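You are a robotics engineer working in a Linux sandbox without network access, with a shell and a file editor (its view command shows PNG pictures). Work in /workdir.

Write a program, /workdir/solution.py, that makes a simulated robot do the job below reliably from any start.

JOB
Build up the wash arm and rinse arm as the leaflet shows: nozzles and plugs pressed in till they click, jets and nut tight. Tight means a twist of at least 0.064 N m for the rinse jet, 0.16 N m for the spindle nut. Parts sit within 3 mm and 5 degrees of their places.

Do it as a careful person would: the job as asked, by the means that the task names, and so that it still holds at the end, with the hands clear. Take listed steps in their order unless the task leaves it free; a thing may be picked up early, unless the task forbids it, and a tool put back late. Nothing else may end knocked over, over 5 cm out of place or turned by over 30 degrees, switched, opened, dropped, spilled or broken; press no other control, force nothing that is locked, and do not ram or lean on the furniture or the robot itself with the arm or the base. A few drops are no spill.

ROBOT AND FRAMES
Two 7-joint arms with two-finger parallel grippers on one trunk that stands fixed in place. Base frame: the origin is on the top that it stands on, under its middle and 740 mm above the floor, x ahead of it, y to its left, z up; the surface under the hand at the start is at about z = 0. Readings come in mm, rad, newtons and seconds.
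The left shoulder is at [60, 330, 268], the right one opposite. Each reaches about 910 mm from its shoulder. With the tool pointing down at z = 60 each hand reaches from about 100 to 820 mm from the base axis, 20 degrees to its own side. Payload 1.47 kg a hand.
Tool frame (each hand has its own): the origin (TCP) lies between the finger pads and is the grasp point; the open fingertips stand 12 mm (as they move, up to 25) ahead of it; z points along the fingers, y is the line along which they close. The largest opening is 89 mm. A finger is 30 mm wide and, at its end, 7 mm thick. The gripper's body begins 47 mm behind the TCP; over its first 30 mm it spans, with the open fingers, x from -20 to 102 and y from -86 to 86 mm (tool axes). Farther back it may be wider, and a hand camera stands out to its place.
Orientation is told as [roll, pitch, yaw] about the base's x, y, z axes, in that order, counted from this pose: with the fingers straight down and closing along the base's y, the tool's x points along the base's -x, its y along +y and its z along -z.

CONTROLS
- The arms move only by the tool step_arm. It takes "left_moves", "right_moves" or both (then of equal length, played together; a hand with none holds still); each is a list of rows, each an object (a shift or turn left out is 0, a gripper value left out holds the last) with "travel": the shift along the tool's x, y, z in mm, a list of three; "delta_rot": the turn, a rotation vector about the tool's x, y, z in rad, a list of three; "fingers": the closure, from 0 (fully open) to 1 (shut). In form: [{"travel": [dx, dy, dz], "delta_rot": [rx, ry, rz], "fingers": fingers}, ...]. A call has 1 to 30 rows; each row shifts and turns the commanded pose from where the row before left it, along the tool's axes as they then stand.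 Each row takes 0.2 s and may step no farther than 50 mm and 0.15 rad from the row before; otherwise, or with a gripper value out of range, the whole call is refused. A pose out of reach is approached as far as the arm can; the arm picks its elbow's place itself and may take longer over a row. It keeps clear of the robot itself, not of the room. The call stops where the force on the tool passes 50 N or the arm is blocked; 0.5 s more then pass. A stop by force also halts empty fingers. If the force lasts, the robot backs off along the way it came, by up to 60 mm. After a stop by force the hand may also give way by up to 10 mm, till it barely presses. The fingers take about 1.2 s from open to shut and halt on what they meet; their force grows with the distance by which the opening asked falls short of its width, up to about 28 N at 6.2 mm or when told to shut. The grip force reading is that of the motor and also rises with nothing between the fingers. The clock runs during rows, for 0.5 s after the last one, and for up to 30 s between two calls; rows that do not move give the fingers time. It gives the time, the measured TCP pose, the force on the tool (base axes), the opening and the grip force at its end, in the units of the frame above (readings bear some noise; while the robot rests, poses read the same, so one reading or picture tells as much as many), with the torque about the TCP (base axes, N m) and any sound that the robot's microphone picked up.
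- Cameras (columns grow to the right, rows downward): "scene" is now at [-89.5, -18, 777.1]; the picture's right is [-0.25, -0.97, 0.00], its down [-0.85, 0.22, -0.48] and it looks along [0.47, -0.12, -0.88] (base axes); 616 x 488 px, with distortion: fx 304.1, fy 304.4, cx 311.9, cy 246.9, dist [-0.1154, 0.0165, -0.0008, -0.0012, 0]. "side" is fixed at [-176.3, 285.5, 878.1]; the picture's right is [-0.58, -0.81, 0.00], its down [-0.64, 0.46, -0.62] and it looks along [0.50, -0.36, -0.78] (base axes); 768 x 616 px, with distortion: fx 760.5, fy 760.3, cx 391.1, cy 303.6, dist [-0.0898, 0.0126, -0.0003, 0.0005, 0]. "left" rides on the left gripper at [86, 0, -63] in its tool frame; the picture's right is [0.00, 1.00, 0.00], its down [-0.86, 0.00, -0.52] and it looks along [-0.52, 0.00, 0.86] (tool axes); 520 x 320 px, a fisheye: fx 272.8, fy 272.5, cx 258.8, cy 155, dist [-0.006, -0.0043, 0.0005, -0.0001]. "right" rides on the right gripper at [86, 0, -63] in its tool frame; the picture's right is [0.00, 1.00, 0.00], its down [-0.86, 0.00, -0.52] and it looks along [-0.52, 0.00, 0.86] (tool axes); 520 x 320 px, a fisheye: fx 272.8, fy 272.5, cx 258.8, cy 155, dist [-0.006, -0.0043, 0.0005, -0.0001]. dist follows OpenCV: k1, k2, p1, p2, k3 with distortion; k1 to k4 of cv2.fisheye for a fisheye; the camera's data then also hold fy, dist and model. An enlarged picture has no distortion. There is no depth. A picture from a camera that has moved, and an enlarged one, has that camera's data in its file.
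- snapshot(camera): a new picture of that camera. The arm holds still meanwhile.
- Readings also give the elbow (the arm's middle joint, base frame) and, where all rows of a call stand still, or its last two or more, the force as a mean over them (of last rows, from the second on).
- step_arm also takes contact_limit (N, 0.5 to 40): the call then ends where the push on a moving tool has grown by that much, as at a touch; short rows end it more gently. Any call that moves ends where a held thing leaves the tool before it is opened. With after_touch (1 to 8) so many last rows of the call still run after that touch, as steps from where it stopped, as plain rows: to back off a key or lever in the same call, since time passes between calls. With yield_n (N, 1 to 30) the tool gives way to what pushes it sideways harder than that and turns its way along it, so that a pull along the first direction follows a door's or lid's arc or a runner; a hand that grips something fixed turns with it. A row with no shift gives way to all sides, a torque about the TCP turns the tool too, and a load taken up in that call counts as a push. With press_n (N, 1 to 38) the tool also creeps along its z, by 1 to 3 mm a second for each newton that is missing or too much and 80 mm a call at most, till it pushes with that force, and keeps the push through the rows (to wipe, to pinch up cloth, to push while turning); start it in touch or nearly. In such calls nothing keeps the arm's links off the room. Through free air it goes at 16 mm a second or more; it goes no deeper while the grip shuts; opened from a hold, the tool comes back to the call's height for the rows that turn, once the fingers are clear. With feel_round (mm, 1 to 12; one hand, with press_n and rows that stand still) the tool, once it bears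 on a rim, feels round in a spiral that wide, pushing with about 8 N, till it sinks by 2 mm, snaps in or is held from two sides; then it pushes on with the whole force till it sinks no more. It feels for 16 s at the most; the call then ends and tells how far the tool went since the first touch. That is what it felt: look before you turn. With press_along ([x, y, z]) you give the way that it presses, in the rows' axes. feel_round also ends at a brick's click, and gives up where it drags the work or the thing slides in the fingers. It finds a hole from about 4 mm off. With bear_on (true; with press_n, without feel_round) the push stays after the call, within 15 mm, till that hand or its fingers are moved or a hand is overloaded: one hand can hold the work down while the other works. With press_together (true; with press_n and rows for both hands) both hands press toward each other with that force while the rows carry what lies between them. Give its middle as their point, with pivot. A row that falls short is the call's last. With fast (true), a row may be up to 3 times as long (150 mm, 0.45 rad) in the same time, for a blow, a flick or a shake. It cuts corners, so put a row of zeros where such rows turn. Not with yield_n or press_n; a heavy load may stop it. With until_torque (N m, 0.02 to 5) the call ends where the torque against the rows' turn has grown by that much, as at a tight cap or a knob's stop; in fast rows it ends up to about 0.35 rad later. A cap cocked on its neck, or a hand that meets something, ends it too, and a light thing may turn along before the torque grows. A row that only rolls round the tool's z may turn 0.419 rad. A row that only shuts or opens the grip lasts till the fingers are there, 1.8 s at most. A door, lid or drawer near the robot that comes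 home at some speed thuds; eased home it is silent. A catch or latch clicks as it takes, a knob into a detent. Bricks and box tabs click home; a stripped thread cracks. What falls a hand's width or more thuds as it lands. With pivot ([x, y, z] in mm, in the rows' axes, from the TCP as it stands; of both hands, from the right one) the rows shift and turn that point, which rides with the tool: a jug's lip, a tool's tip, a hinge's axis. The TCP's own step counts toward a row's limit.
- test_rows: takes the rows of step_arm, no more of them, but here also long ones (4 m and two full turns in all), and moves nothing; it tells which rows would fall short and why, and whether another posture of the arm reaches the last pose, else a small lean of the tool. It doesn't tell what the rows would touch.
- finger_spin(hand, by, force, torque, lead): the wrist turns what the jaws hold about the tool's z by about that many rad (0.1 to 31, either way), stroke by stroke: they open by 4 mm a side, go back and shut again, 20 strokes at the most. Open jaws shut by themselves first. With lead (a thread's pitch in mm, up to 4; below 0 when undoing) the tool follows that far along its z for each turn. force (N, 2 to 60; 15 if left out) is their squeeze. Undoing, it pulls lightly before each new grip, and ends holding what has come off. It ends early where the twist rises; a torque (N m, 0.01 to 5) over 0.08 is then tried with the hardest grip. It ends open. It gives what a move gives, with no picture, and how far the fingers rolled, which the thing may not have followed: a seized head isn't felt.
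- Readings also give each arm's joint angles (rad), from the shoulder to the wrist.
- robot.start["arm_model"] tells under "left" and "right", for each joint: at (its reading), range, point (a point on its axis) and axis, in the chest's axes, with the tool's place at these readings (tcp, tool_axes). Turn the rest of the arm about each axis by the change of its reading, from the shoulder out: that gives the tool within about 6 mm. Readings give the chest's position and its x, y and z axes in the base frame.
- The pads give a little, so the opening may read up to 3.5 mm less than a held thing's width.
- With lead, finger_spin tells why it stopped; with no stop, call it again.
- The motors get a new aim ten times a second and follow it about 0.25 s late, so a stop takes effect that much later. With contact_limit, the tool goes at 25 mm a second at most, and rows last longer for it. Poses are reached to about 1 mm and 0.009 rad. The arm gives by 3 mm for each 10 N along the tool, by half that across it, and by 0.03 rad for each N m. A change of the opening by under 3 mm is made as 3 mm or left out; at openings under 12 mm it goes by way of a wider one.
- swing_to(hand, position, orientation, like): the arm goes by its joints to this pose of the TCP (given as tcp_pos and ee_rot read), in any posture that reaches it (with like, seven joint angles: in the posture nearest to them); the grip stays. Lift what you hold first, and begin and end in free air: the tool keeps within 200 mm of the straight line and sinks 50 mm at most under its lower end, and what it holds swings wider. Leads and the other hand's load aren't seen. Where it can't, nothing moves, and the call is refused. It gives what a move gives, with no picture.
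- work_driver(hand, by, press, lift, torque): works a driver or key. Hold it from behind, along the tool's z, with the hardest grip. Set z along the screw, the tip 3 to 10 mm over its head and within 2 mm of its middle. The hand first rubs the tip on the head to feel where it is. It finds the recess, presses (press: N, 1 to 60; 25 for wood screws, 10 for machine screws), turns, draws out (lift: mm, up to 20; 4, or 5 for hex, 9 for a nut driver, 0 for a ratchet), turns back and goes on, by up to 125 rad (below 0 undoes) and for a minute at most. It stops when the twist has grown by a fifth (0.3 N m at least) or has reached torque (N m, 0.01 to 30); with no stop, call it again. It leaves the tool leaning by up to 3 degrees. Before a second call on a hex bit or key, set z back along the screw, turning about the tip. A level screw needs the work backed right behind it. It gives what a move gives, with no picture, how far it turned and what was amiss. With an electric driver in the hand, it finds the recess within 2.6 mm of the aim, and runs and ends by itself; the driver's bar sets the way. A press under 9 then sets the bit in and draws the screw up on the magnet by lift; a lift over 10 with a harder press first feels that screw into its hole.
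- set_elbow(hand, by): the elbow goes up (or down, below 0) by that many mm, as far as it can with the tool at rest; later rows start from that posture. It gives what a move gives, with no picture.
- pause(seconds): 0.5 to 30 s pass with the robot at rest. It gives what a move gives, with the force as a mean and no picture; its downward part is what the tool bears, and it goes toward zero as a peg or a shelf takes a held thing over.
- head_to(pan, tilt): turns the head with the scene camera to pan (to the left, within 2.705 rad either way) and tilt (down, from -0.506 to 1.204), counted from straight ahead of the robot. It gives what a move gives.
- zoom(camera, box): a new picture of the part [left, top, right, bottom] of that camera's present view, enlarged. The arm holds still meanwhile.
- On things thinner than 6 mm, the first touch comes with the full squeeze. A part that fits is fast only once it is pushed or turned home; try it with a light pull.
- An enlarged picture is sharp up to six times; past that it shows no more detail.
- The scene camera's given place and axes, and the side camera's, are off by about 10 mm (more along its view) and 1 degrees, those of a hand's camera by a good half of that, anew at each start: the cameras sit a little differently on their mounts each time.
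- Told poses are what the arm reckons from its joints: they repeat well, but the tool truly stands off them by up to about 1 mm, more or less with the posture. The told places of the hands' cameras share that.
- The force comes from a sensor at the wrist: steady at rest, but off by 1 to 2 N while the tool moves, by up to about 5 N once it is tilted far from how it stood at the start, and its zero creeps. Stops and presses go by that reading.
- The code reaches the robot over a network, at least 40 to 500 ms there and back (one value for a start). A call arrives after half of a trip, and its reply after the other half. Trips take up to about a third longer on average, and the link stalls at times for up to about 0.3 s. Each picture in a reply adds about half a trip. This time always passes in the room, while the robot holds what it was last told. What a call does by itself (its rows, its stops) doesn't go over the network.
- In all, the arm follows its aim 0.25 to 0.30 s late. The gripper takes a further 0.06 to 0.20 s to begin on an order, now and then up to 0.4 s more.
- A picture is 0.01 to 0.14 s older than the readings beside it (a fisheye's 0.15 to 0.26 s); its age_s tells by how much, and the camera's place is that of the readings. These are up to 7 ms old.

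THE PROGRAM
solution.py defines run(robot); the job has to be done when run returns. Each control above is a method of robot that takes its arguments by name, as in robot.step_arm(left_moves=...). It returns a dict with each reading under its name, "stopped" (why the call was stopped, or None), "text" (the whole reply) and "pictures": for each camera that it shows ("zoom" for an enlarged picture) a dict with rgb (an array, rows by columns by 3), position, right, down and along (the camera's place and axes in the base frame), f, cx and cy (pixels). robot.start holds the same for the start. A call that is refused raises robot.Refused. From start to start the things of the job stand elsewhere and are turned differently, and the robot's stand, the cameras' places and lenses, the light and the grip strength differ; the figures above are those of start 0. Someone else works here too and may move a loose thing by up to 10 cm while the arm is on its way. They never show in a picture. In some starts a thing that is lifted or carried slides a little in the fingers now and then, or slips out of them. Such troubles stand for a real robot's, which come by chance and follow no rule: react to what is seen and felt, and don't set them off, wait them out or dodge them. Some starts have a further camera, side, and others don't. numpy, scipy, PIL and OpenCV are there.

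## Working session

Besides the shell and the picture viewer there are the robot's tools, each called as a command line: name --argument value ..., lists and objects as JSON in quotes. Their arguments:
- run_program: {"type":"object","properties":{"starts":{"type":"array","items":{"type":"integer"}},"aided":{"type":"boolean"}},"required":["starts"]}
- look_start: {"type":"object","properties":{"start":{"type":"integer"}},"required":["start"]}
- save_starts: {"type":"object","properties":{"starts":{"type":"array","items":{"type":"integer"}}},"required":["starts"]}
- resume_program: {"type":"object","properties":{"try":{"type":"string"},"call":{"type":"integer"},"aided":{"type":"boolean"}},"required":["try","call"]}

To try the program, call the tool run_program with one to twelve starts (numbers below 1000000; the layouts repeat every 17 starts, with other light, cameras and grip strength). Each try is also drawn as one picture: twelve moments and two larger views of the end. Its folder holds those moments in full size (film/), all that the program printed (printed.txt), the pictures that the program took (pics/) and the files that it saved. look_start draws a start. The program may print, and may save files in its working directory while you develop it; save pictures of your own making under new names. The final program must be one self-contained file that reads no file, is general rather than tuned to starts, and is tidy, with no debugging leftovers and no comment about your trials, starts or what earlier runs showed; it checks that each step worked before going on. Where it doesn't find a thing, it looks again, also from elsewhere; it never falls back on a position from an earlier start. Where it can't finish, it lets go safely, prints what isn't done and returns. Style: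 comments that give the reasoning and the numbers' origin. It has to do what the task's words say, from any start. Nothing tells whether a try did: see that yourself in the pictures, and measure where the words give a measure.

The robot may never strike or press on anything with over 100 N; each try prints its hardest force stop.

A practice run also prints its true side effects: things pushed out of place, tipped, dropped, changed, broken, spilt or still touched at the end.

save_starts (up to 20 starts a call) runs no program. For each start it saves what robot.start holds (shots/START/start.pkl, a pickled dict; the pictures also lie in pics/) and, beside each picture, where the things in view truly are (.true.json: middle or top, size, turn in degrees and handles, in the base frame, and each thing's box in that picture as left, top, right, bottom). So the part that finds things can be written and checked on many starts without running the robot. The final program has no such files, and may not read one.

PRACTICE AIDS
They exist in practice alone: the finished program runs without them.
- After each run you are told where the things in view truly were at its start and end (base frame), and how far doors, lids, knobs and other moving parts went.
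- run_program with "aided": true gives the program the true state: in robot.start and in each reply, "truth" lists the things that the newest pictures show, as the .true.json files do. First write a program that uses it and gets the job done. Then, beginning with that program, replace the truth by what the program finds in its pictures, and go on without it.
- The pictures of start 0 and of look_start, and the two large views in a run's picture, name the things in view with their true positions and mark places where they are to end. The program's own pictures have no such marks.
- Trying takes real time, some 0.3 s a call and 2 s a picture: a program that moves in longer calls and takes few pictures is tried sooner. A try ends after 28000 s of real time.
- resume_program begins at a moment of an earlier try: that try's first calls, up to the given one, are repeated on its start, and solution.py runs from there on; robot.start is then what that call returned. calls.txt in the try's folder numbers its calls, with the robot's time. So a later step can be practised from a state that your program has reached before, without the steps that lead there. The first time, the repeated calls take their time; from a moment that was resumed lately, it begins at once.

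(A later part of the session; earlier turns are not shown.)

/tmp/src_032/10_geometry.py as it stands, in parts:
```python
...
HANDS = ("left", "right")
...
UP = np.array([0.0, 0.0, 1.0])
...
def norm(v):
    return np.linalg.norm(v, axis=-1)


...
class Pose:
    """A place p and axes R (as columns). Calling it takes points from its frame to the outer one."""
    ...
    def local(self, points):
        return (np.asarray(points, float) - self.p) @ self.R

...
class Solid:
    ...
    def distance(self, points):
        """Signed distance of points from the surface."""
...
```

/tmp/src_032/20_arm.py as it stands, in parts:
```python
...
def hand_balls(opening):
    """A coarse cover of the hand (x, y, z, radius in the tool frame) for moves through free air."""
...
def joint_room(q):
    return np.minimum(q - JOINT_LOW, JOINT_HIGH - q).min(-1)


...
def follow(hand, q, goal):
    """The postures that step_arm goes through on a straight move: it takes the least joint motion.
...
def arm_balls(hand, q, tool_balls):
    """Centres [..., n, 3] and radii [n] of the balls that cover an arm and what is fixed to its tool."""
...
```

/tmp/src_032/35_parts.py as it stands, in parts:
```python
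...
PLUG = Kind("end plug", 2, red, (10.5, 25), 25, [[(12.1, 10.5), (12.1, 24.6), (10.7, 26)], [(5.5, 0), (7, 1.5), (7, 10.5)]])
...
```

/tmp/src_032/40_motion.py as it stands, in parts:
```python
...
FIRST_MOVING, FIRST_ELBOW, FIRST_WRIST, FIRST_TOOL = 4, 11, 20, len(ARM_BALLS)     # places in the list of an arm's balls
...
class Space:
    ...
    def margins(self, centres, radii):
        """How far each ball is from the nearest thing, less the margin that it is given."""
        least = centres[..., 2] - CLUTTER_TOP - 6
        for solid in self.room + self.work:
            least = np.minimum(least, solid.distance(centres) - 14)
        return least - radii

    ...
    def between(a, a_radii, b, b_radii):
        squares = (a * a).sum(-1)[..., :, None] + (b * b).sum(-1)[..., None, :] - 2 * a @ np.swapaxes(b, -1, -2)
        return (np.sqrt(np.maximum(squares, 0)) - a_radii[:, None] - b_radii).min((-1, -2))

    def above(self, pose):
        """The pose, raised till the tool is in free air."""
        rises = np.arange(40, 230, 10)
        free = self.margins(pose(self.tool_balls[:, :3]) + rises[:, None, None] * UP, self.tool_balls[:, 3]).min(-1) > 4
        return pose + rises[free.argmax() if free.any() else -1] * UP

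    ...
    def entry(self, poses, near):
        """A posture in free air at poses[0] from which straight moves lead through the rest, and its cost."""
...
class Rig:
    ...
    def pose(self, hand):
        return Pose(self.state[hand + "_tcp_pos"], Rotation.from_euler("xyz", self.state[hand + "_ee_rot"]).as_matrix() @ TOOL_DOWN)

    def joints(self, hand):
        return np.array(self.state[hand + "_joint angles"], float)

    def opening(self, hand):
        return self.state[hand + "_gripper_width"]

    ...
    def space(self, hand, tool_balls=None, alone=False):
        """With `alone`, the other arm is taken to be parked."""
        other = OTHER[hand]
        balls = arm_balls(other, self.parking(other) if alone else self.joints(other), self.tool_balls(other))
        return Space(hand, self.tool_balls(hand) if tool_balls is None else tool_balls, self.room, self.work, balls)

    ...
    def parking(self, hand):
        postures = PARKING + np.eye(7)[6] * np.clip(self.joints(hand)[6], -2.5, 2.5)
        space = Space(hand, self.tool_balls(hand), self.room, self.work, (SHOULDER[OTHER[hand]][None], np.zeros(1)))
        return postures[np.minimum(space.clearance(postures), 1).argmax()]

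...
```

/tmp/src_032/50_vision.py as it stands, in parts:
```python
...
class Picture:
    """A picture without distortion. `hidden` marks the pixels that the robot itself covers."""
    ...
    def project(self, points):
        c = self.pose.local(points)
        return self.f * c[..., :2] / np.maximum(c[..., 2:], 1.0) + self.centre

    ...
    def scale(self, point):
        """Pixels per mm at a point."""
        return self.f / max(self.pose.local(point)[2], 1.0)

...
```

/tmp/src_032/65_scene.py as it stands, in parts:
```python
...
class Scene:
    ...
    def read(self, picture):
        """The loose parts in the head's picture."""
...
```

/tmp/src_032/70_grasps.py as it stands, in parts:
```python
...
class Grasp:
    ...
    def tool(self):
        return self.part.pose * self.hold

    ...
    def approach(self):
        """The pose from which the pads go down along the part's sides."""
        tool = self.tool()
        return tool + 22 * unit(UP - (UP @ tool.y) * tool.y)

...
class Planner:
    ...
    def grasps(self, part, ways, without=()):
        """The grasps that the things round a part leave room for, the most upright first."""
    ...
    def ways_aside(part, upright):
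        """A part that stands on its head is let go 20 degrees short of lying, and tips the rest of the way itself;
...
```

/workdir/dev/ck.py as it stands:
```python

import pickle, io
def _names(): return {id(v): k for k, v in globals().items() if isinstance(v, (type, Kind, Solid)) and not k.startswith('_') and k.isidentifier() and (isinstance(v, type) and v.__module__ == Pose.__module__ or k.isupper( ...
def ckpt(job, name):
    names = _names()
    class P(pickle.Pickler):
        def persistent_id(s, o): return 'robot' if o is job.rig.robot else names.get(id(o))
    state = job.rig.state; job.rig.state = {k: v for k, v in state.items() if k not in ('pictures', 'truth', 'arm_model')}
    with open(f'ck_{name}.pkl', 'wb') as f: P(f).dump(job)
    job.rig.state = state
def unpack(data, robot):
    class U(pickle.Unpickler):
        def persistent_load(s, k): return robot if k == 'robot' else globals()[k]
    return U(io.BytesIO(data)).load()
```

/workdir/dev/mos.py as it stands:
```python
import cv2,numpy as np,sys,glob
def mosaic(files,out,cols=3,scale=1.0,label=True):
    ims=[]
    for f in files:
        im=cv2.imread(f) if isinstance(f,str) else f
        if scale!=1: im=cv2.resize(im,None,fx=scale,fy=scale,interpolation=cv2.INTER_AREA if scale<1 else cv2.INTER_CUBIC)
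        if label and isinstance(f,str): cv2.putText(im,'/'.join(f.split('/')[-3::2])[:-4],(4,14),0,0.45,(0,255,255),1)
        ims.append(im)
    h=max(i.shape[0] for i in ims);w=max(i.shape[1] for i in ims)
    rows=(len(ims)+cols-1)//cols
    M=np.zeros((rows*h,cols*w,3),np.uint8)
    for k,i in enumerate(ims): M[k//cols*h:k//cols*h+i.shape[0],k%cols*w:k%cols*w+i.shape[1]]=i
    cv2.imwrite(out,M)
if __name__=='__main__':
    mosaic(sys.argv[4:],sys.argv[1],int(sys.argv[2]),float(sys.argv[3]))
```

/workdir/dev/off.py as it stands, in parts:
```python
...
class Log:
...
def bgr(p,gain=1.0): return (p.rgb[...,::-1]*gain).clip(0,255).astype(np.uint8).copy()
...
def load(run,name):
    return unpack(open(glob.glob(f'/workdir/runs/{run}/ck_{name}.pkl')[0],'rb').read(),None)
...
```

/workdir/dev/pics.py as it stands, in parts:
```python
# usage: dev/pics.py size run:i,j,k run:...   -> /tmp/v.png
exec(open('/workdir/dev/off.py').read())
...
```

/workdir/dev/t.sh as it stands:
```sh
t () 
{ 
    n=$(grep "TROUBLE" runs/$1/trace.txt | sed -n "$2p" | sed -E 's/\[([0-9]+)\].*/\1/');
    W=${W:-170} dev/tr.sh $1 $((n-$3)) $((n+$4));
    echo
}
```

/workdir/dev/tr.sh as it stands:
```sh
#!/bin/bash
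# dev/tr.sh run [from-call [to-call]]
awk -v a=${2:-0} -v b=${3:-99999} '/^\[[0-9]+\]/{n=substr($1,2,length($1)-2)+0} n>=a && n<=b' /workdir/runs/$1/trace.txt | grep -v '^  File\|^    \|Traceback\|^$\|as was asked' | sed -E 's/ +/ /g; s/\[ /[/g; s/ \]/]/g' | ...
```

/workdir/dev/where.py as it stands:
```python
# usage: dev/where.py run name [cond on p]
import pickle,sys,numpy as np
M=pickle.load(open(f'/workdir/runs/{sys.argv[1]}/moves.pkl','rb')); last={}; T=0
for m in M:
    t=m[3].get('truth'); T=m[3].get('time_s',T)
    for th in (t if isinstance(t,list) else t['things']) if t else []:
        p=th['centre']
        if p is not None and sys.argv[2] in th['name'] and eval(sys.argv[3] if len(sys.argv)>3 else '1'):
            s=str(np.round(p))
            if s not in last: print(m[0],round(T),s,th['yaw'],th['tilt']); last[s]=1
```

```bash
cd /workdir; . dev/t.sh; for a in "34 1" "34 2" "34 3" "46 1" "46 2" "46 3" "46 4" "46 5" "48 1" "35 1" "50 1"; do set -- $a; echo "--- $a"; W=190 t 032_start$1 $2 22 0 | grep -v 'REFUSED\|survey\|on seat\|bear' | tail -n 8; done
```

```text
--- 34 1
[253] take left nozzle[274.3 95.9 18.5] t90 a27 s0.86 lean 15.0 (15, -90, 20.8) spot [8. 0. 23.] 26.8 2.27
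[257] refit nozzle[274.3 95.9 18.5] t90 a27 s0.86 by [-0.2 -0.21 0.] [-0.01 0.03 -0.86] 0.98 pic 49
[260] touched False True -2.36 [0.33 -0.1 -0.36]
[262] grip 20.8 20.8 28.0 [-0.12 0.01 0.39]
[264] put down at [260.35 20.23 18.4]
[265] STOP! step_arm stopped in row 1 (left hand): the held thing left the tool; the commanded pose is now the measured one
[265] TROUBLE wash nozzle at +60 mm Dropped('stopped in row 1 (left hand): the held thing left the tool; the commanded pose is now the measured one') None

--- 34 2
[310] take left nozzle[267. 107.1 18.5] t90 a36 s0.93 lean 15.0 (-15, 90, 20.8) spot [-5.5 -0. 17.5] 32.8 1.17
[319] refit nozzle[267. 107.1 18.5] t90 a36 s0.93 by [0.38 0.11 0.] [-0.03 0.04 -0.36] 0.98 pic 62
[321] touched True True -0.75 [-0.11 0.06 -0.75]
[323] grip 20.0 20.8 27.8 [-0.46 0.5 2.35]
[325] put down at [260.35 20.23 18.4]
[328] STOP! swing_to stopped (left hand): the held thing left the tool; the commanded pose is now the measured one
[328] TROUBLE wash nozzle at +60 mm Dropped('stopped (left hand): the held thing left the tool; the commanded pose is now the measured one') None

--- 34 3
[573] ===== wash nozzle at +140 mm t 896 real 1058 cpu 55 None
[586] inspect [418.14 270.88 10.4] [nozzle[418.3 270.5 10.5] t90 a-90 s0.97]
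[586] take left nozzle[418.3 270.5 10.5] t90 a-90 s0.97 lean 30.0 (-60, 0, 20.8) spot [-0. 0. 22.5] 32.8 2.35
[592] refit nozzle[418.3 270.5 10.5] t90 a-90 s0.97 by [-0. 0.01 0.] [-0. -0. 0.] 0.0 pic 99
[592] TROUBLE wash nozzle at +140 mm Trouble("the wash nozzle isn't where it should be") None

--- 46 1
[194] inspect [305.93 243.64 30.25] [nozzle[311.4 245.6 23.] t169 a175 s0.81]
[194] take left nozzle[311.4 245.6 23.] t169 a175 s0.81 lean 59.0 (0, 110, np.float64(10.200000000000001)) spot [-11.5 -0. 21.5] 22.200000000000003 2.91
[202] refit nozzle[311.4 245.6 23.] t169 a175 s0.81 by [-2.26 -1.69 0.] [0.01 0.07 0.14] 0.73 pic 44
[206] touched True False 1.64 [0.07 -0.02 1.64]
[208] grip 0.0 10.200000000000001 22.2 [-5.02 0.59 13.23]
[208] TROUBLE wash arm Trouble("the fingers didn't shut on the wash nozzle") None

--- 46 2
[250] take left nozzle[310.7 245.9 25.8] t0 a0 s0.80 lean 0.0 (0, 0, 20.8) spot [0. 0. 20.] 32.8 1.8
[254] refit nozzle[310.7 245.9 25.8] t0 a0 s0.80 by [0.81 -1.06 -0.] [-0.03 0.04 -0.46] 0.85 pic 57
[257] touched True True -0.88 [-0.6 -0.14 -0.88]
[259] grip 20.4 20.8 27.4 [0.84 -0.32 2.34]
[261] put down at [289.5 169.25 23.75]
[262] STOP! swing_to stopped (left hand): the held thing left the tool; the commanded pose is now the measured one
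[262] TROUBLE wash arm Dropped('stopped (left hand): the held thing left the tool; the commanded pose is now the measured one') None

--- 46 3
[410] take left nozzle[261.3 155.7 18.2] t180 a-180 s0.72 lean 10.0 (-60, -110, 20.8) spot [-4.5 0. 21.] 32.8 2.51
[417] refit nozzle[261.3 155.7 18.2] t180 a-180 s0.72 by [-0.06 -0.45 0.] [-0.16 0.1 -0.14] 0.98 pic 83
[420] touched False False -0.88 [0.3 -0.38 0.52]
[422] grip 20.8 20.8 27.7 [0.55 -0.39 0.96]
[424] put down at [484.51 109.27 19.73]
[427] STOP! swing_to stopped (left hand): the held thing left the tool; the commanded pose is now the measured one
[427] TROUBLE wash nozzle at +60 mm Dropped('stopped (left hand): the held thing left the tool; the commanded pose is now the measured one') None

--- 46 4
[482] take left nozzle[468.9 139.5 18.3] t90 a-61 s0.96 lean 30.0 (-60, 0, 20.8) spot [0. -0. 22.5] 32.8 2.24
[486] refit nozzle[468.9 139.5 18.3] t90 a-61 s0.96 by [-0.1 -0.32 -0.] [0.06 0.03 0.17] 0.97 pic 100
[488] touched True True -0.66 [-0.01 0.31 -0.66]
[490] grip 20.4 20.8 28.2 [2.11 -0.19 2.74]
[492] put down at [484.5 184.27 23.75]
[493] STOP! step_arm stopped in row 7 (left hand): the held thing left the tool; the commanded pose is now the measured one
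[493] TROUBLE wash nozzle at +60 mm Dropped('stopped in row 7 (left hand): the held thing left the tool; the commanded pose is now the measured one') None

--- 46 5
[845] lower 60.1 -> 8 False [-0.24 0.18 7.35] [0.08 0.05 -0.21]
[846] lower 7.4 -> -6 True [0.06 -0.12 -0.85] [0.48 -0.15 0.19]
[859] inspect [229.5 214.24 18.4] [nozzle[229.6 212.6 18.5] t90 a59 s0.71]
[859] take left nozzle[229.6 212.6 18.5] t90 a59 s0.71 lean 56.0 (34, 0, 20.8) spot [-6. 0. 21.] 32.8 3.04
[867] refit nozzle[229.6 212.6 18.5] t90 a59 s0.71 by [0.47 0.04 0.] [0.02 -0.02 0.33] 1.0 pic 145
[867] TROUBLE wash nozzle at -60 mm NoWay('the left arm has no room for a straight move') None

--- 48 1
[377] ===== wash nozzle at +60 mm t 601 real 610 cpu 32 None
[384] inspect [290.35 104.65 18.4] [nozzle[289.2 99.7 18.4] t90 a150 s0.97]
[384] take left nozzle[289.2 99.7 18.4] t90 a150 s0.97 lean 34.0 (-56, 0, 20.8) spot [1.5 -0. 22.5] 32.8 2.99
[391] refit nozzle[289.2 99.7 18.4] t90 a150 s0.97 by [-0.58 -0.16 -0.] [-0.05 -0.09 -0.4] 0.95 pic 71
[393] touched True True -0.83 [-0.12 0.23 -0.83]
[395] grip 0.0 20.8 22.9 [0.42 0.3 -0.18]
[395] TROUBLE wash nozzle at +60 mm Trouble("the fingers didn't shut on the wash nozzle") None

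--- 35 1
[283] refit wash[319.7 50.5 69.] t0 a90 s0.81 by [0.35 -0.64 -0.55] [-0.31 -0.99 0.18] 0.71 pic 51
[292] inspect [206. -57.28 34.5] [bush[207.6 -57.4 35.7] t2 a2 s0.85]
[292] take right bush[207.6 -57.4 35.7] t2 a2 s0.85 lean 2.0 (0, 0, 38) spot [0. 0. 21.36] 50 1.67
[296] refit bush[207.6 -57.4 35.7] t2 a2 s0.85 by [-0.23 0.12 -0.02] [0.19 -0.15 -2.13] 0.89 pic 54
[299] touched False False -0.09 [0.44 -0.42 0.01]
[301] grip 0.0 38 22.7 [0.01 -0.02 0.22]

--- 50 1
[296] lower 5.2 -> 4.5 False [-0.23 0.75 4.24] [0.07 -0.06 0.09]
[297] lower 4.2 -> -5 True [-0.53 0.45 -0.76] [0.07 0.24 0.89]
[302] refit wash[320.7 -49.8 69.] t0 a90 s0.89 by [0.18 -0.07 -0.29] [0.31 -0.84 0.53] 0.77 pic 57
[304] take right bush[210.5 -139.6 34.5] t0 a-54 s0.91 lean 0.0 (0, 0, 38) spot [0. 0. 21.36] 50 2.2
[307] refit bush[210.5 -139.6 34.5] t0 a-54 s0.91 by [-0.4 -0.11 -0.] [0.05 0. 0.12] 0.97 pic 58
[310] touched False False 0.06 [-0.2 0.39 0.06]
[312] grip 0.0 38 22.1 [0.17 0.32 -0.1]
```

```bash
cd /workdir; cat > /tmp/a.py <<'EOF'
exec(open('/workdir/dev/off.py').read())
M=pickle.load(open('/workdir/runs/032_start41/moves.pkl','rb'))
for m in M:
    if m[0] in (1336,1337):
        r=m[3]; B={h:arm_balls(h,np.array(r[h+'_joint angles']),hand_balls(r[h+'_gripper_width'])) for h in HANDS}
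        d=norm(B['left'][0][:,None]-B['right'][0][None])-B['left'][1][:,None]-B['right'][1][None]
        print(d.min(),np.unravel_index(d.argmin(),d.shape),d[FIRST_TOOL:].min())
        if m[0]==1337: print(m[4][600:]); print(r['stopped'])
# forces during the half turn in all runs
for f in sorted(glob.glob('/workdir/runs/032_start*/moves.pkl')):
    M=pickle.load(open(f,'rb')); out=[]
    for a,m in zip(M,M[1:]):
        if 'until_torque' in m[2]:
            h=[h for h in HANDS if h+'_moves' in m[2]][0]; r=m[3]
            out.append((np.round(np.array(r[h+'_contact_force'])).astype(int).tolist(),round(float(norm(np.array(r[h+'_tcp_pos'])[:2]-a[3][h+'_tcp_pos'][:2])),1)))
    print(f[-17:-10],out)
EOF
python3 /tmp/a.py; python3 dev/where.py 032_start34 nozzle 'p[2]<140' | awk '$1>250 && $1<335'; python3 dev/where.py 032_start34 nozzle 'p[0]>380' ; python3 dev/where.py 032_start48 nozzle 'p[1]<160 and p[2]<30' | awk '$1<430'; python3 dev/where.py 032_start35 bush 'p[2]<30'; python3 dev/where.py 032_start50 bush 'p[2]<30'
```

```text
52.924175141721975 (np.int64(20), np.int64(26)) 76.32426037170598
54.76314513166855 (np.int64(20), np.int64(26)) 67.05250122471317
-345.1, 564.9]
right joints allow a turn about the tool's z of: [5.061, -1.222]
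chest position: [-0.1, -0.1, 268.0]
chest axes: [[1.0, 0.0, 0.0], [0.0, 1.0, 0.0], [0.0, 0.0, 1.0]]
head pan, tilt: [0.0, 1.101]
stops so far: 1, the hardest at 50 N
stopped in row 6 (left hand): the force on the tool passed its limit at 50 N (the readings are from after the stop); the commanded pose is now the measured one
stopped in row 6 (left hand): the force on the tool passed its limit at 50 N (the readings are from after the stop); the commanded pose is now the measured one
start34 [([-3, 0, 5], 1.4), ([-2, 0, 5], 0.4), ([4, 1, 2], 2.3), ([-1, 0, 0], 0.2), ([0, 0, 4], 0.7)]
start35 []
start37 [([-1, 0, 3], 0.6), ([2, 1, 3], 0.7), ([-1, 1, 4], 0.3), ([0, 0, 4], 0.4), ([2, 3, 3], 1.1)]
start38 [([0, 2, 3], 0.5), ([4, 0, 1], 0.4), ([1, 1, 3], 0.5), ([1, 0, 0], 0.3), ([3, 0, 2], 1.7)]
start40 [([0, 1, 3], 0.5), ([-2, 0, 4], 0.8), ([-4, -2, 4], 0.4), ([0, 0, -2], 0.7), ([-1, -1, 4], 0.3)]
start41 [([-4, -2, 5], 1.4), ([-3, 4, 0], 2.2), ([-4, 0, 3], 0.8), ([-2, 1, 0], 0.6), ([-5, 1, 4], 0.9)]
start43 [([-4, -2, 1], 2.8), ([-2, 0, 4], 0.1), ([0, 1, 4], 0.5), ([-2, 0, 4], 0.6), ([-1, 0, 0], 0.4), ([2, 0, 4], 0.9)]
start45 [([-1, 0, 4], 1.0), ([1, 1, 2], 0.3), ([-2, 0, 3], 1.2), ([1, -2, 5], 2.1), ([-2, -1, 2], 0.2)]
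start46 [([0, -1, 4], 0.3), ([0, 2, 3], 0.6), ([1, 0, 4], 0.3), ([-3, 0, 0], 1.2), ([-1, -1, 3], 0.7)]
start48 [([-1, -2, 5], 0.4), ([0, -1, 5], 0.6), ([0, -1, 4], 0.7), ([1, -1, 5], 0.3), ([0, -3, 6], 0.3)]
start49 [([-1, 2, 5], 1.2), ([-1, 1, 6], 0.7), ([0, 0, 4], 0.2), ([0, -1, 6], 1.3), ([1, 1, 5], 0.2)]
start50 [([-4, 0, 5], 1.5), ([0, 1, 2], 0.6), ([-1, 0, 4], 1.1), ([-4, 3, 3], 0.9), ([-3, -1, 5], 0.1)]
261 420 [272.  94.  18.] -64.0 90
263 423 [272.  94.  32.] -64.0 90
264 424 [267.  98.  19.] -162.0 76
265 425 [265. 105.  19.] 126.0 90
322 519 [265. 106.  18.] 126.0 90
324 521 [265. 106.  32.] 126.0 90
325 522 [265. 106.  72.] 126.0 90
326 524 [257.  92.  74.] -167.0 77
327 527 [254.  75.  76.] -110.0 66
328 529 [137.  57.  11.] 120.0 83
329 530 [137.  59.  11.] 126.0 90
1 1 [418. 273.  11.] 90.0 90
411 652 [455.   5.  71.] -75.0 0
414 656 [455.   5.  28.] -75.0 0
415 659 [456.   5.  21.] -75.0 0
429 679 [455.   6.  35.] -76.0 0
430 680 [455.   6.  75.] -76.0 1
514 810 [ 394. -132.  224.] 129.0 77
515 812 [443. -92. 166.] 91.0 37
516 814 [455.   6.  72.] 46.0 1
519 818 [456.   6.  31.] 46.0 1
520 819 [455.   6.  31.] 46.0 1
521 822 [455.   5.  21.] 46.0 1
535 842 [455.   5.  35.] 46.0 0
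536 843 [455.   5.  75.] 46.0 0
588 918 [490. 253.  11.] -4.0 90
589 920 [493. 253.  10.] -5.0 90
636 982 [492. 253.  24.] -4.0 90
637 983 [492. 252.  74.] -4.0 90
638 986 [515. 185.  71.] 15.0 0
639 987 [515. 185.  70.] 15.0 0
641 990 [515. 185.  28.] 15.0 0
642 993 [515. 185.  21.] 15.0 0
655 1012 [516. 185.  35.] 15.0 0
656 1013 [515. 185.  75.] 15.0 0
721 1105 [396. -24. 178.] 155.0 88
722 1106 [397. -14. 169.] 165.0 95
798 1224 [ 474. -164.  122.] 105.0 36
799 1225 [ 517. -137.  126.] 138.0 38
800 1227 [ 493. -153.  113.] 173.0 27
849 1296 [452.  69. 142.] -136.0 94
850 1299 [510. -23. 104.] 171.0 76
851 1301 [505. -47.  75.] 112.0 45
852 1303 [456.   6.  72.] 54.0 0
853 1304 [456.   5.  72.] 54.0 0
855 1307 [456.   5.  29.] 54.0 0
856 1310 [456.   6.  21.] 54.0 0
872 1334 [456.   5.  35.] 54.0 0
873 1335 [456.   5.  75.] 54.0 0
875 1339 [ 524. -142.  246.] 37.0 2
876 1341 [ 479. -318.  389.] 19.0 7
932 1431 [457.   6.  71.] 61.0 0
935 1433 [456.   5.  71.] 61.0 0
936 1436 [456.   6.  28.] 61.0 0
951 1460 [457.   6.  21.] 60.0 1
953 1463 [456.   6.  36.] 60.0 1
954 1464 [456.   6.  75.] 60.0 1
956 1468 [ 525. -143.  247.] 42.0 1
957 1469 [ 479. -318.  390.] 24.0 7
958 1471 [ 479. -317.  388.] 24.0 7
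1 1 [393. 158.  19.] -95.0 90
209 338 [293. 103.  26.] -153.0 91
210 341 [293. 103.  19.] -150.0 91
211 342 [291.  99.  19.] -120.0 90
392 622 [227.  52.  19.] -137.0 90
1 1 [207. -57.  24.] -95.0 0
297 434 [ 237. -116.   24.] 95.0 180
298 437 [ 244. -131.   24.] 93.0 180
365 535 [ 245. -130.   24.] 93.0 180
376 553 [202. -16.  22.] 166.0 67
1 1 [ 265. -175.   24.] 90.0 0
255 408 [ 210. -140.   24.] 36.0 0
308 497 [207. -72.  24.] -59.0 180
358 586 [208. -72.  24.] -58.0 180
374 609 [ 199. -100.   22.] 57.0 67
```

```bash
cd /workdir; python3 -c "
import json
T=json.load(open('shots/4/pics/000_scene.true.json')); print(T.keys()); print(T['things'][0]); print(T['things'][3])"
```

```text
dict_keys(['time_s', 'things'])
{'name': 'arm manifold', 'centre': [304.0, -63.0, 77.0], 'size': [140.0, 140.0, 138.0], 'yaw': 175.0, 'tilt': 0, 'foot_top_z': [8.0, 146.0], 'box': [283, 212, 337, 267]}
{'name': 'wash arm', 'centre': [445.0, 50.0, 29.0], 'size': [396.0, 58.0, 26.0], 'yaw': -90.0, 'tilt': 0, 'foot_top_z': [16.0, 42.0], 'box': [186, 182, 334, 215]}
```

View /workdir/runs/032_start38/film.png

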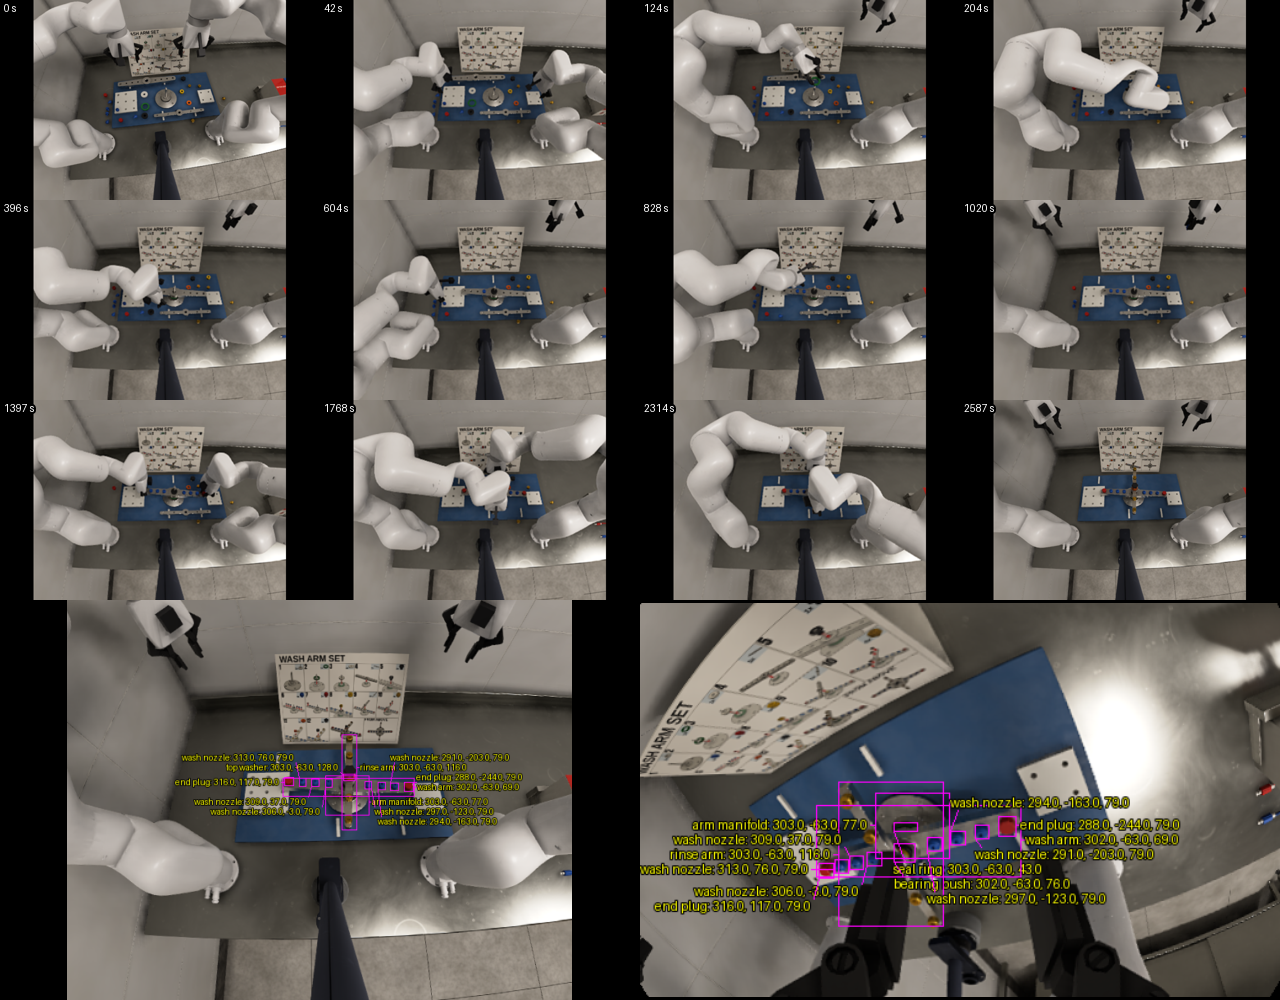

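```bash
cd /workdir; python3 dev/where.py 030_start2 nozzle 'p[1]>400'; W=150 dev/tr.sh 030_start2 60 110; W=150 dev/tr.sh 030_start2 900 1047 | grep sweep; python3 - <<'EOF'
exec(open('/workdir/dev/off.py').read())
L=Log('030_start2'); P=np.array([258,541,8.]); ims=[]
for i,e in enumerate(L.L):
    if 110<e['call']<1047:
        p=Picture(np.zeros((e['hidden'].size and 2,2,3)),Pose(*e['pose']),e['f'],e['centre']); uv=p.project(P)
        if (uv>10).all() and (uv<2*np.array(e['centre']).clip(300,1e4)).all() and p.pose.local(P)[2]>50:
            p=L[i]
            if (uv<np.array(p.rgb.shape[1::-1])-10).all():
                s=p.scale(P); im=bgr(p,1.3); im[p.hidden>0]//=2
                crop=cv2.getRectSubPix(im,(int(120*s),int(120*s)),tuple(map(float,uv))); crop=cv2.resize(crop,(300,300)); cv2.putText(crop,f"{i} {e['name']} {e['call']}",(3,14),0,0.5,(0,255,255),1); ims.append(crop)
print(len(ims)); ims=ims[-10:]; ims+=[ims[0]*0]*(-len(ims)%5)
cv2.imwrite('/tmp/v.png',np.vstack([np.hstack(ims[k:k+5]) for k in range(0,len(ims),5)]))
EOF
```

```text
97 123 [266. 438.  11.] 94.0 90
98 124 [261. 503.  11.] 94.0 90
99 125 [258. 541.   8.] -109.0 83
[61] head [-2.86 22.24 -8.49] [1.42 0.51 1.92] 0.6897418031221236 [0.85 0.83 0.78]
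[67] survey manifold[319.2 -50.1 0.] t0 a0 s0.80? [wash[443. 49.8 32.4] t1 a90 s0.91?, rinse[188.9 -130.4 22.] t1 a90 s0.91?, nozzle[306.5 301. 10.4] 
[73] refit manifold[319.2 -50.1 0.] t0 a0 s0.80? by [1.75 0.38 0.] [-0.05 0.08 0.25] 0.59 pic 25
[73] ===== seal ring t 89 real 104 cpu 12 None
[84] inspect [277.39 70.64 12.] [seal[277.7 70.7 12.] t0 a0 s0.95]
[84] take left seal[277.7 70.7 12.] t0 a0 s0.95 lean 48.0 (-48, 0, 54) spot [-13. 0. 20.74] 66 3.03
[92] refit seal[277.7 70.7 12.] t0 a0 s0.95 by [0.13 0.26 -0.04] [-0.03 -0.01 0.17] 0.94 pic 29
[96] touched False False -0.23 [0.49 0.4 -0.24]
[98] grip 49.6 54 2.0 [0.35 -0.89 1.27]
[103] in hand [-0.67 -0.02 1.98] [-0. -0.35 0.] 0.51 w 49.6 pic 30
[103] refit manifold[320.9 -49.8 0.] t0 a1 s0.59 by [-0.94 -0.44 -0.] [0. -0. -0.01] 0.99 pic 30
[107] lower 148.8 -> 113.4 False [-0.44 0.46 113.06] [-0.3 0.2 0.]
[108] lower 113.1 -> 100.4 False [-0.64 0.36 99.86] [0. 0. -0.1]
[968] sweep [419.99 50.09 15.] []
[971] sweep [249.99 50.09 15.] []
[975] sweep [79.99 50.09 15.] []
[981] sweep [419.99 -149.91 15.] []
[984] sweep [249.99 -149.91 15.] []
[987] sweep [79.99 -149.91 15.] []
[992] sweep [419.99 250.09 15.] []
[995] sweep [249.99 250.09 15.] []
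[998] sweep [79.99 250.09 15.] []
[1003] sweep [419.99 -349.91 15.] []
[1006] sweep [249.99 -349.91 15.] []
[1010] sweep [79.99 -349.91 15.] []
[1017] sweep [419.99 450.09 15.] []
[1020] sweep [249.99 450.09 15.] [nozzle[260.4 539.7 10.4] t90 a-14 s0.78?]
[1036] sweep [79.99 450.09 15.] []
[1041] sweep [419.99 -549.91 15.] []
[1044] sweep [249.99 -549.91 15.] []
[1047] sweep [79.99 -549.91 15.] []
9
```

View /tmp/v.png

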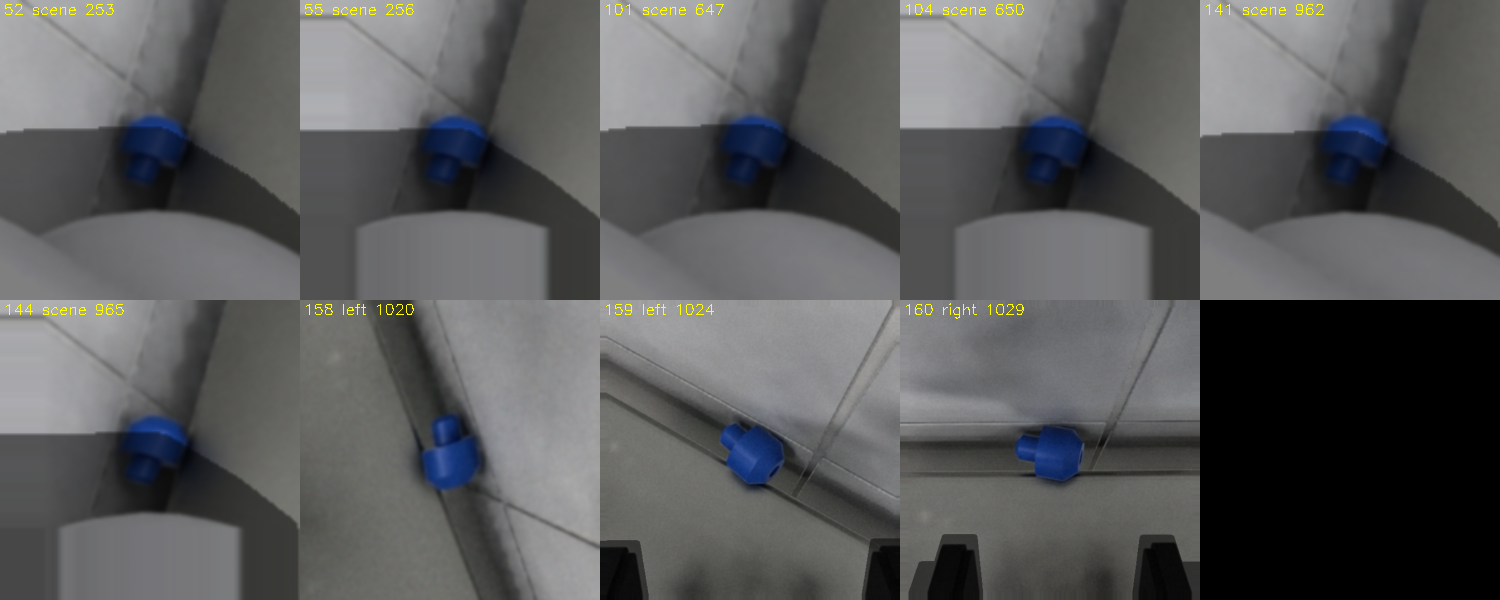

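```bash
cd /workdir; cat > /tmp/a.py <<'EOF'
def say(*a): pass
exec(open('/workdir/dev/off.py').read())
def terms(sp,q,close=True):
    c,r=arm_balls(sp.hand,q,sp.tool_balls); mv=slice(FIRST_MOVING, FIRST_TOOL if close else None)
    m=sp.margins(c[mv],r[mv])
    return dict(marg=(round(m.min(),1),int(m.argmin())+4),other=round(sp.between(c[mv],r[mv],sp.other,sp.other_radii)-15,1),
      elbow=round(min((s.distance(c[FIRST_ELBOW:FIRST_WRIST+4])-r[FIRST_ELBOW:FIRST_WRIST+4]).min()-25 for s in sp.room),1),
      own=round(sp.between(c[FIRST_WRIST:],r[FIRST_WRIST:],c[:FIRST_ELBOW],r[:FIRST_ELBOW])-10,1),fold=round(sp.between(c[FIRST_TOOL:],r[FIRST_TOOL:],c[FIRST_ELBOW:FIRST_WRIST+1],r[FIRST_ELBOW:FIRST_WRIST+1])-10,1),jr=round(joint_room(q),2))
for run,ck in (('032_start40','t379'),('032_start40','t410'),('032_start46','t867')):
    job=load(run,ck); rig=job.rig; sp=rig.space('left'); q=rig.joints('left'); T=rig.pose('left')
    print(run,ck,T.p,q,terms(sp,q))
    for d in (20,40,50,60,70):
        p=follow('left',q,T+-d*UP); print('  ',d,None if p is None else (p[-1],terms(sp,p[-1])))
    M=pickle.load(open(f'/workdir/runs/{run}/moves.pkl','rb'))
    print([(m[0],m[1],np.round(m[2].get('like',[]),2)) for m in M if int(ck[1:])-4<=m[0]<=int(ck[1:])])
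job=load('032_start40','t1082'); rig=job.rig; part=[p for p in job.scene.loose if p.kind is PLUG][0]; print(part,rig.joints('left'),rig.parking('left'),rig.joints('right'),rig.opening('right'))
way=[w for w in job.planner.ways_aside(part,True) if w.pitch==-60 and w.width==25]
for g in job.planner.grasps(part,way):
    for alone in (True,False):
        for op in (37,rig.opening('right')):
            sp=rig.space('right',hand_balls(op),alone=alone); hov=sp.above(g.approach()); s,c=sp.entry([hov,g.approach(),g.tool()],rig.joints('right'))
            print(g.tool().z,alone,op,hov.p,c,None if s is None else (s,terms(sp,s,False)))
EOF
python3 /tmp/a.py
```

```text
032_start40 t379 [280.5  76.2  99.8] [ 0.16 -0.38  0.54  2.86 -1.85 -0.08 -1.06] {'marg': (np.float64(101.9), 26), 'other': np.float64(309.6), 'elbow': np.float64(93.7), 'own': np.float64(43.4), 'fold': np.float64(141.7), 'jr': np.float64(0.3)}
   20 (array([ 0.41, -0.24,  0.35,  2.82, -2.08,  0.06, -0.83]), {'marg': (np.float64(99.0), 14), 'other': np.float64(310.1), 'elbow': np.float64(88.0), 'own': np.float64(56.1), 'fold': np.float64(146.8), 'jr': np.float64(0.34)})
   40 None
   50 None
   60 None
   70 None
[(375, 'swing_to', array([ 0.64, -0.29,  0.3 ,  2.72, -0.85,  0.47, -1.23])), (376, 'swing_to', array([ 0.39, -0.33,  0.43,  2.79, -1.36,  0.19, -1.13])), (377, 'swing_to', array([ 0.14, -0.38,  0.57,  2.85, -1.88, -0.09, -1.03])), (378, 'step_arm', array([], dtype=float64)), (379, 'zoom', array([], dtype=float64))]
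032_start40 t410 [280.9  75.8  99.6] [ 0.24 -0.37  0.47  2.87 -1.83 -0.06 -1.1 ] {'marg': (np.float64(97.4), 14), 'other': np.float64(312.2), 'elbow': np.float64(86.4), 'own': np.float64(48.0), 'fold': np.float64(142.7), 'jr': np.float64(0.29)}
   20 (array([ 0.45, -0.24,  0.3 ,  2.82, -2.1 ,  0.07, -0.82]), {'marg': (np.float64(96.9), 14), 'other': np.float64(313.1), 'elbow': np.float64(85.9), 'own': np.float64(59.2), 'fold': np.float64(147.1), 'jr': np.float64(0.34)})
   40 None
   50 None
   60 None
   70 None
[(406, 'swing_to', array([ 0.54,  0.06,  0.2 ,  2.14, -0.58,  0.89, -0.21])), (407, 'swing_to', array([ 0.38, -0.16,  0.34,  2.5 , -1.21,  0.41, -0.65])), (408, 'swing_to', array([ 0.23, -0.37,  0.48,  2.87, -1.83, -0.06, -1.09])), (409, 'step_arm', array([], dtype=float64)), (410, 'zoom', array([], dtype=float64))]
032_start46 t867 [237.3 225.2  96.9] [ 1.02 -0.35 -1.28  2.81  0.42  1.16 -2.55] {'marg': (np.float64(75.7), 15), 'other': np.float64(422.6), 'elbow': np.float64(64.7), 'own': np.float64(74.8), 'fold': np.float64(143.3), 'jr': np.float64(0.35)}
   20 (array([ 1.23, -0.23, -1.46,  2.8 ,  0.52,  1.13, -2.67]), {'marg': (np.float64(83.7), 28), 'other': np.float64(439.0), 'elbow': np.float64(86.0), 'own': np.float64(72.4), 'fold': np.float64(144.1), 'jr': np.float64(0.36)})
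   40 None
   50 None
   60 None
   70 None
[(863, 'swing_to', array([ 1.69, -0.42, -0.86,  2.81,  1.01,  0.33, -2.75])), (864, 'swing_to', array([ 1.23, -0.52, -1.03,  2.91,  0.68,  0.93, -2.69])), (865, 'swing_to', array([ 1.02, -0.36, -1.27,  2.81,  0.41,  1.15, -2.54])), (866, 'step_arm', array([], dtype=float64)), (867, 'zoom', array([], dtype=float64))]
plug[254.9 184.9  20.1] t90 a170 s0.95 [ 0.49 -0.24 -0.45  1.75  0.01  1.55 -1.21] [ 0.55 -0.25 -0.5   1.75  0.    1.55 -1.21] [ 0.57 -0.25 -0.52  1.75 -0.01  1.55 -0.64] 37.2
[ 0.49 -0.08 -0.87] True 37 [245.92 186.4   99.95] 3.105532525292217 (array([ 1.15,  0.45,  0.28,  1.89, -0.8 ,  1.  , -1.05]), {'marg': (np.float64(19.2), 38), 'other': np.float64(13.9), 'elbow': np.float64(41.8), 'own': np.float64(209.6), 'fold': np.float64(148.5), 'jr': np.float64(1.27)})
[ 0.49 -0.08 -0.87] True 37.2 [245.92 186.4   99.95] 3.105532525292217 (array([ 1.15,  0.45,  0.28,  1.89, -0.8 ,  1.  , -1.05]), {'marg': (np.float64(19.2), 38), 'other': np.float64(13.9), 'elbow': np.float64(41.8), 'own': np.float64(209.6), 'fold': np.float64(148.5), 'jr': np.float64(1.27)})
[ 0.49 -0.08 -0.87] False 37 [245.92 186.4   99.95] inf None
[ 0.49 -0.08 -0.87] False 37.2 [245.92 186.4   99.95] inf None
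```

```bash
cd /workdir && ls && wc -l src/*.py && cat dev/build.sh && cat dev/r_full.py && cat dev/sub.py
```

```text
dev
pics
runs
shots
solution.py
src
start0
   177 src/10_geometry.py
   147 src/20_arm.py
    19 src/30_bench.py
   190 src/35_parts.py
   331 src/40_motion.py
   330 src/50_vision.py
   167 src/60_looking.py
   230 src/65_scene.py
   273 src/70_grasps.py
   319 src/75_handling.py
   312 src/80_job.py
     4 src/90_main.py
  2499 total
#!/bin/bash
# usage: dev/build.sh runfile   (src + tracing + runfile; #DEV prints go to trace.txt)
cd /workdir && cat src/*.py | sed -E '/#DEV/s/\bprint\(/say(/' > solution.py && cat dev/trace.py dev/ck.py "$1" >> solution.py && python3 -c "import ast;ast.parse(open('solution.py').read())"
def run(robot):
    job = Job(robot)
    try:
        job.run()
    except Exception as e:
        say(traceback.format_exc()); print('FAIL', repr(e)); ckpt(job, 'fail')
    say('END t', job.rig.state['time_s'], 'real', round(time.time() - T0), 'cpu', round(time.process_time()))
    save_log()
def sub(f,a,b,n=1):
    f='/workdir/src/'+f if not f.startswith('/') else f
    import glob; f=glob.glob(f+'*')[0] if not f.endswith('.py') else f
    s=open(f).read(); assert s.count(a)>=1,(f,a[:60]); assert n==0 or s.count(a)==1,('many',f,a[:60]); open(f,'w').write(s.replace(a,b))
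```

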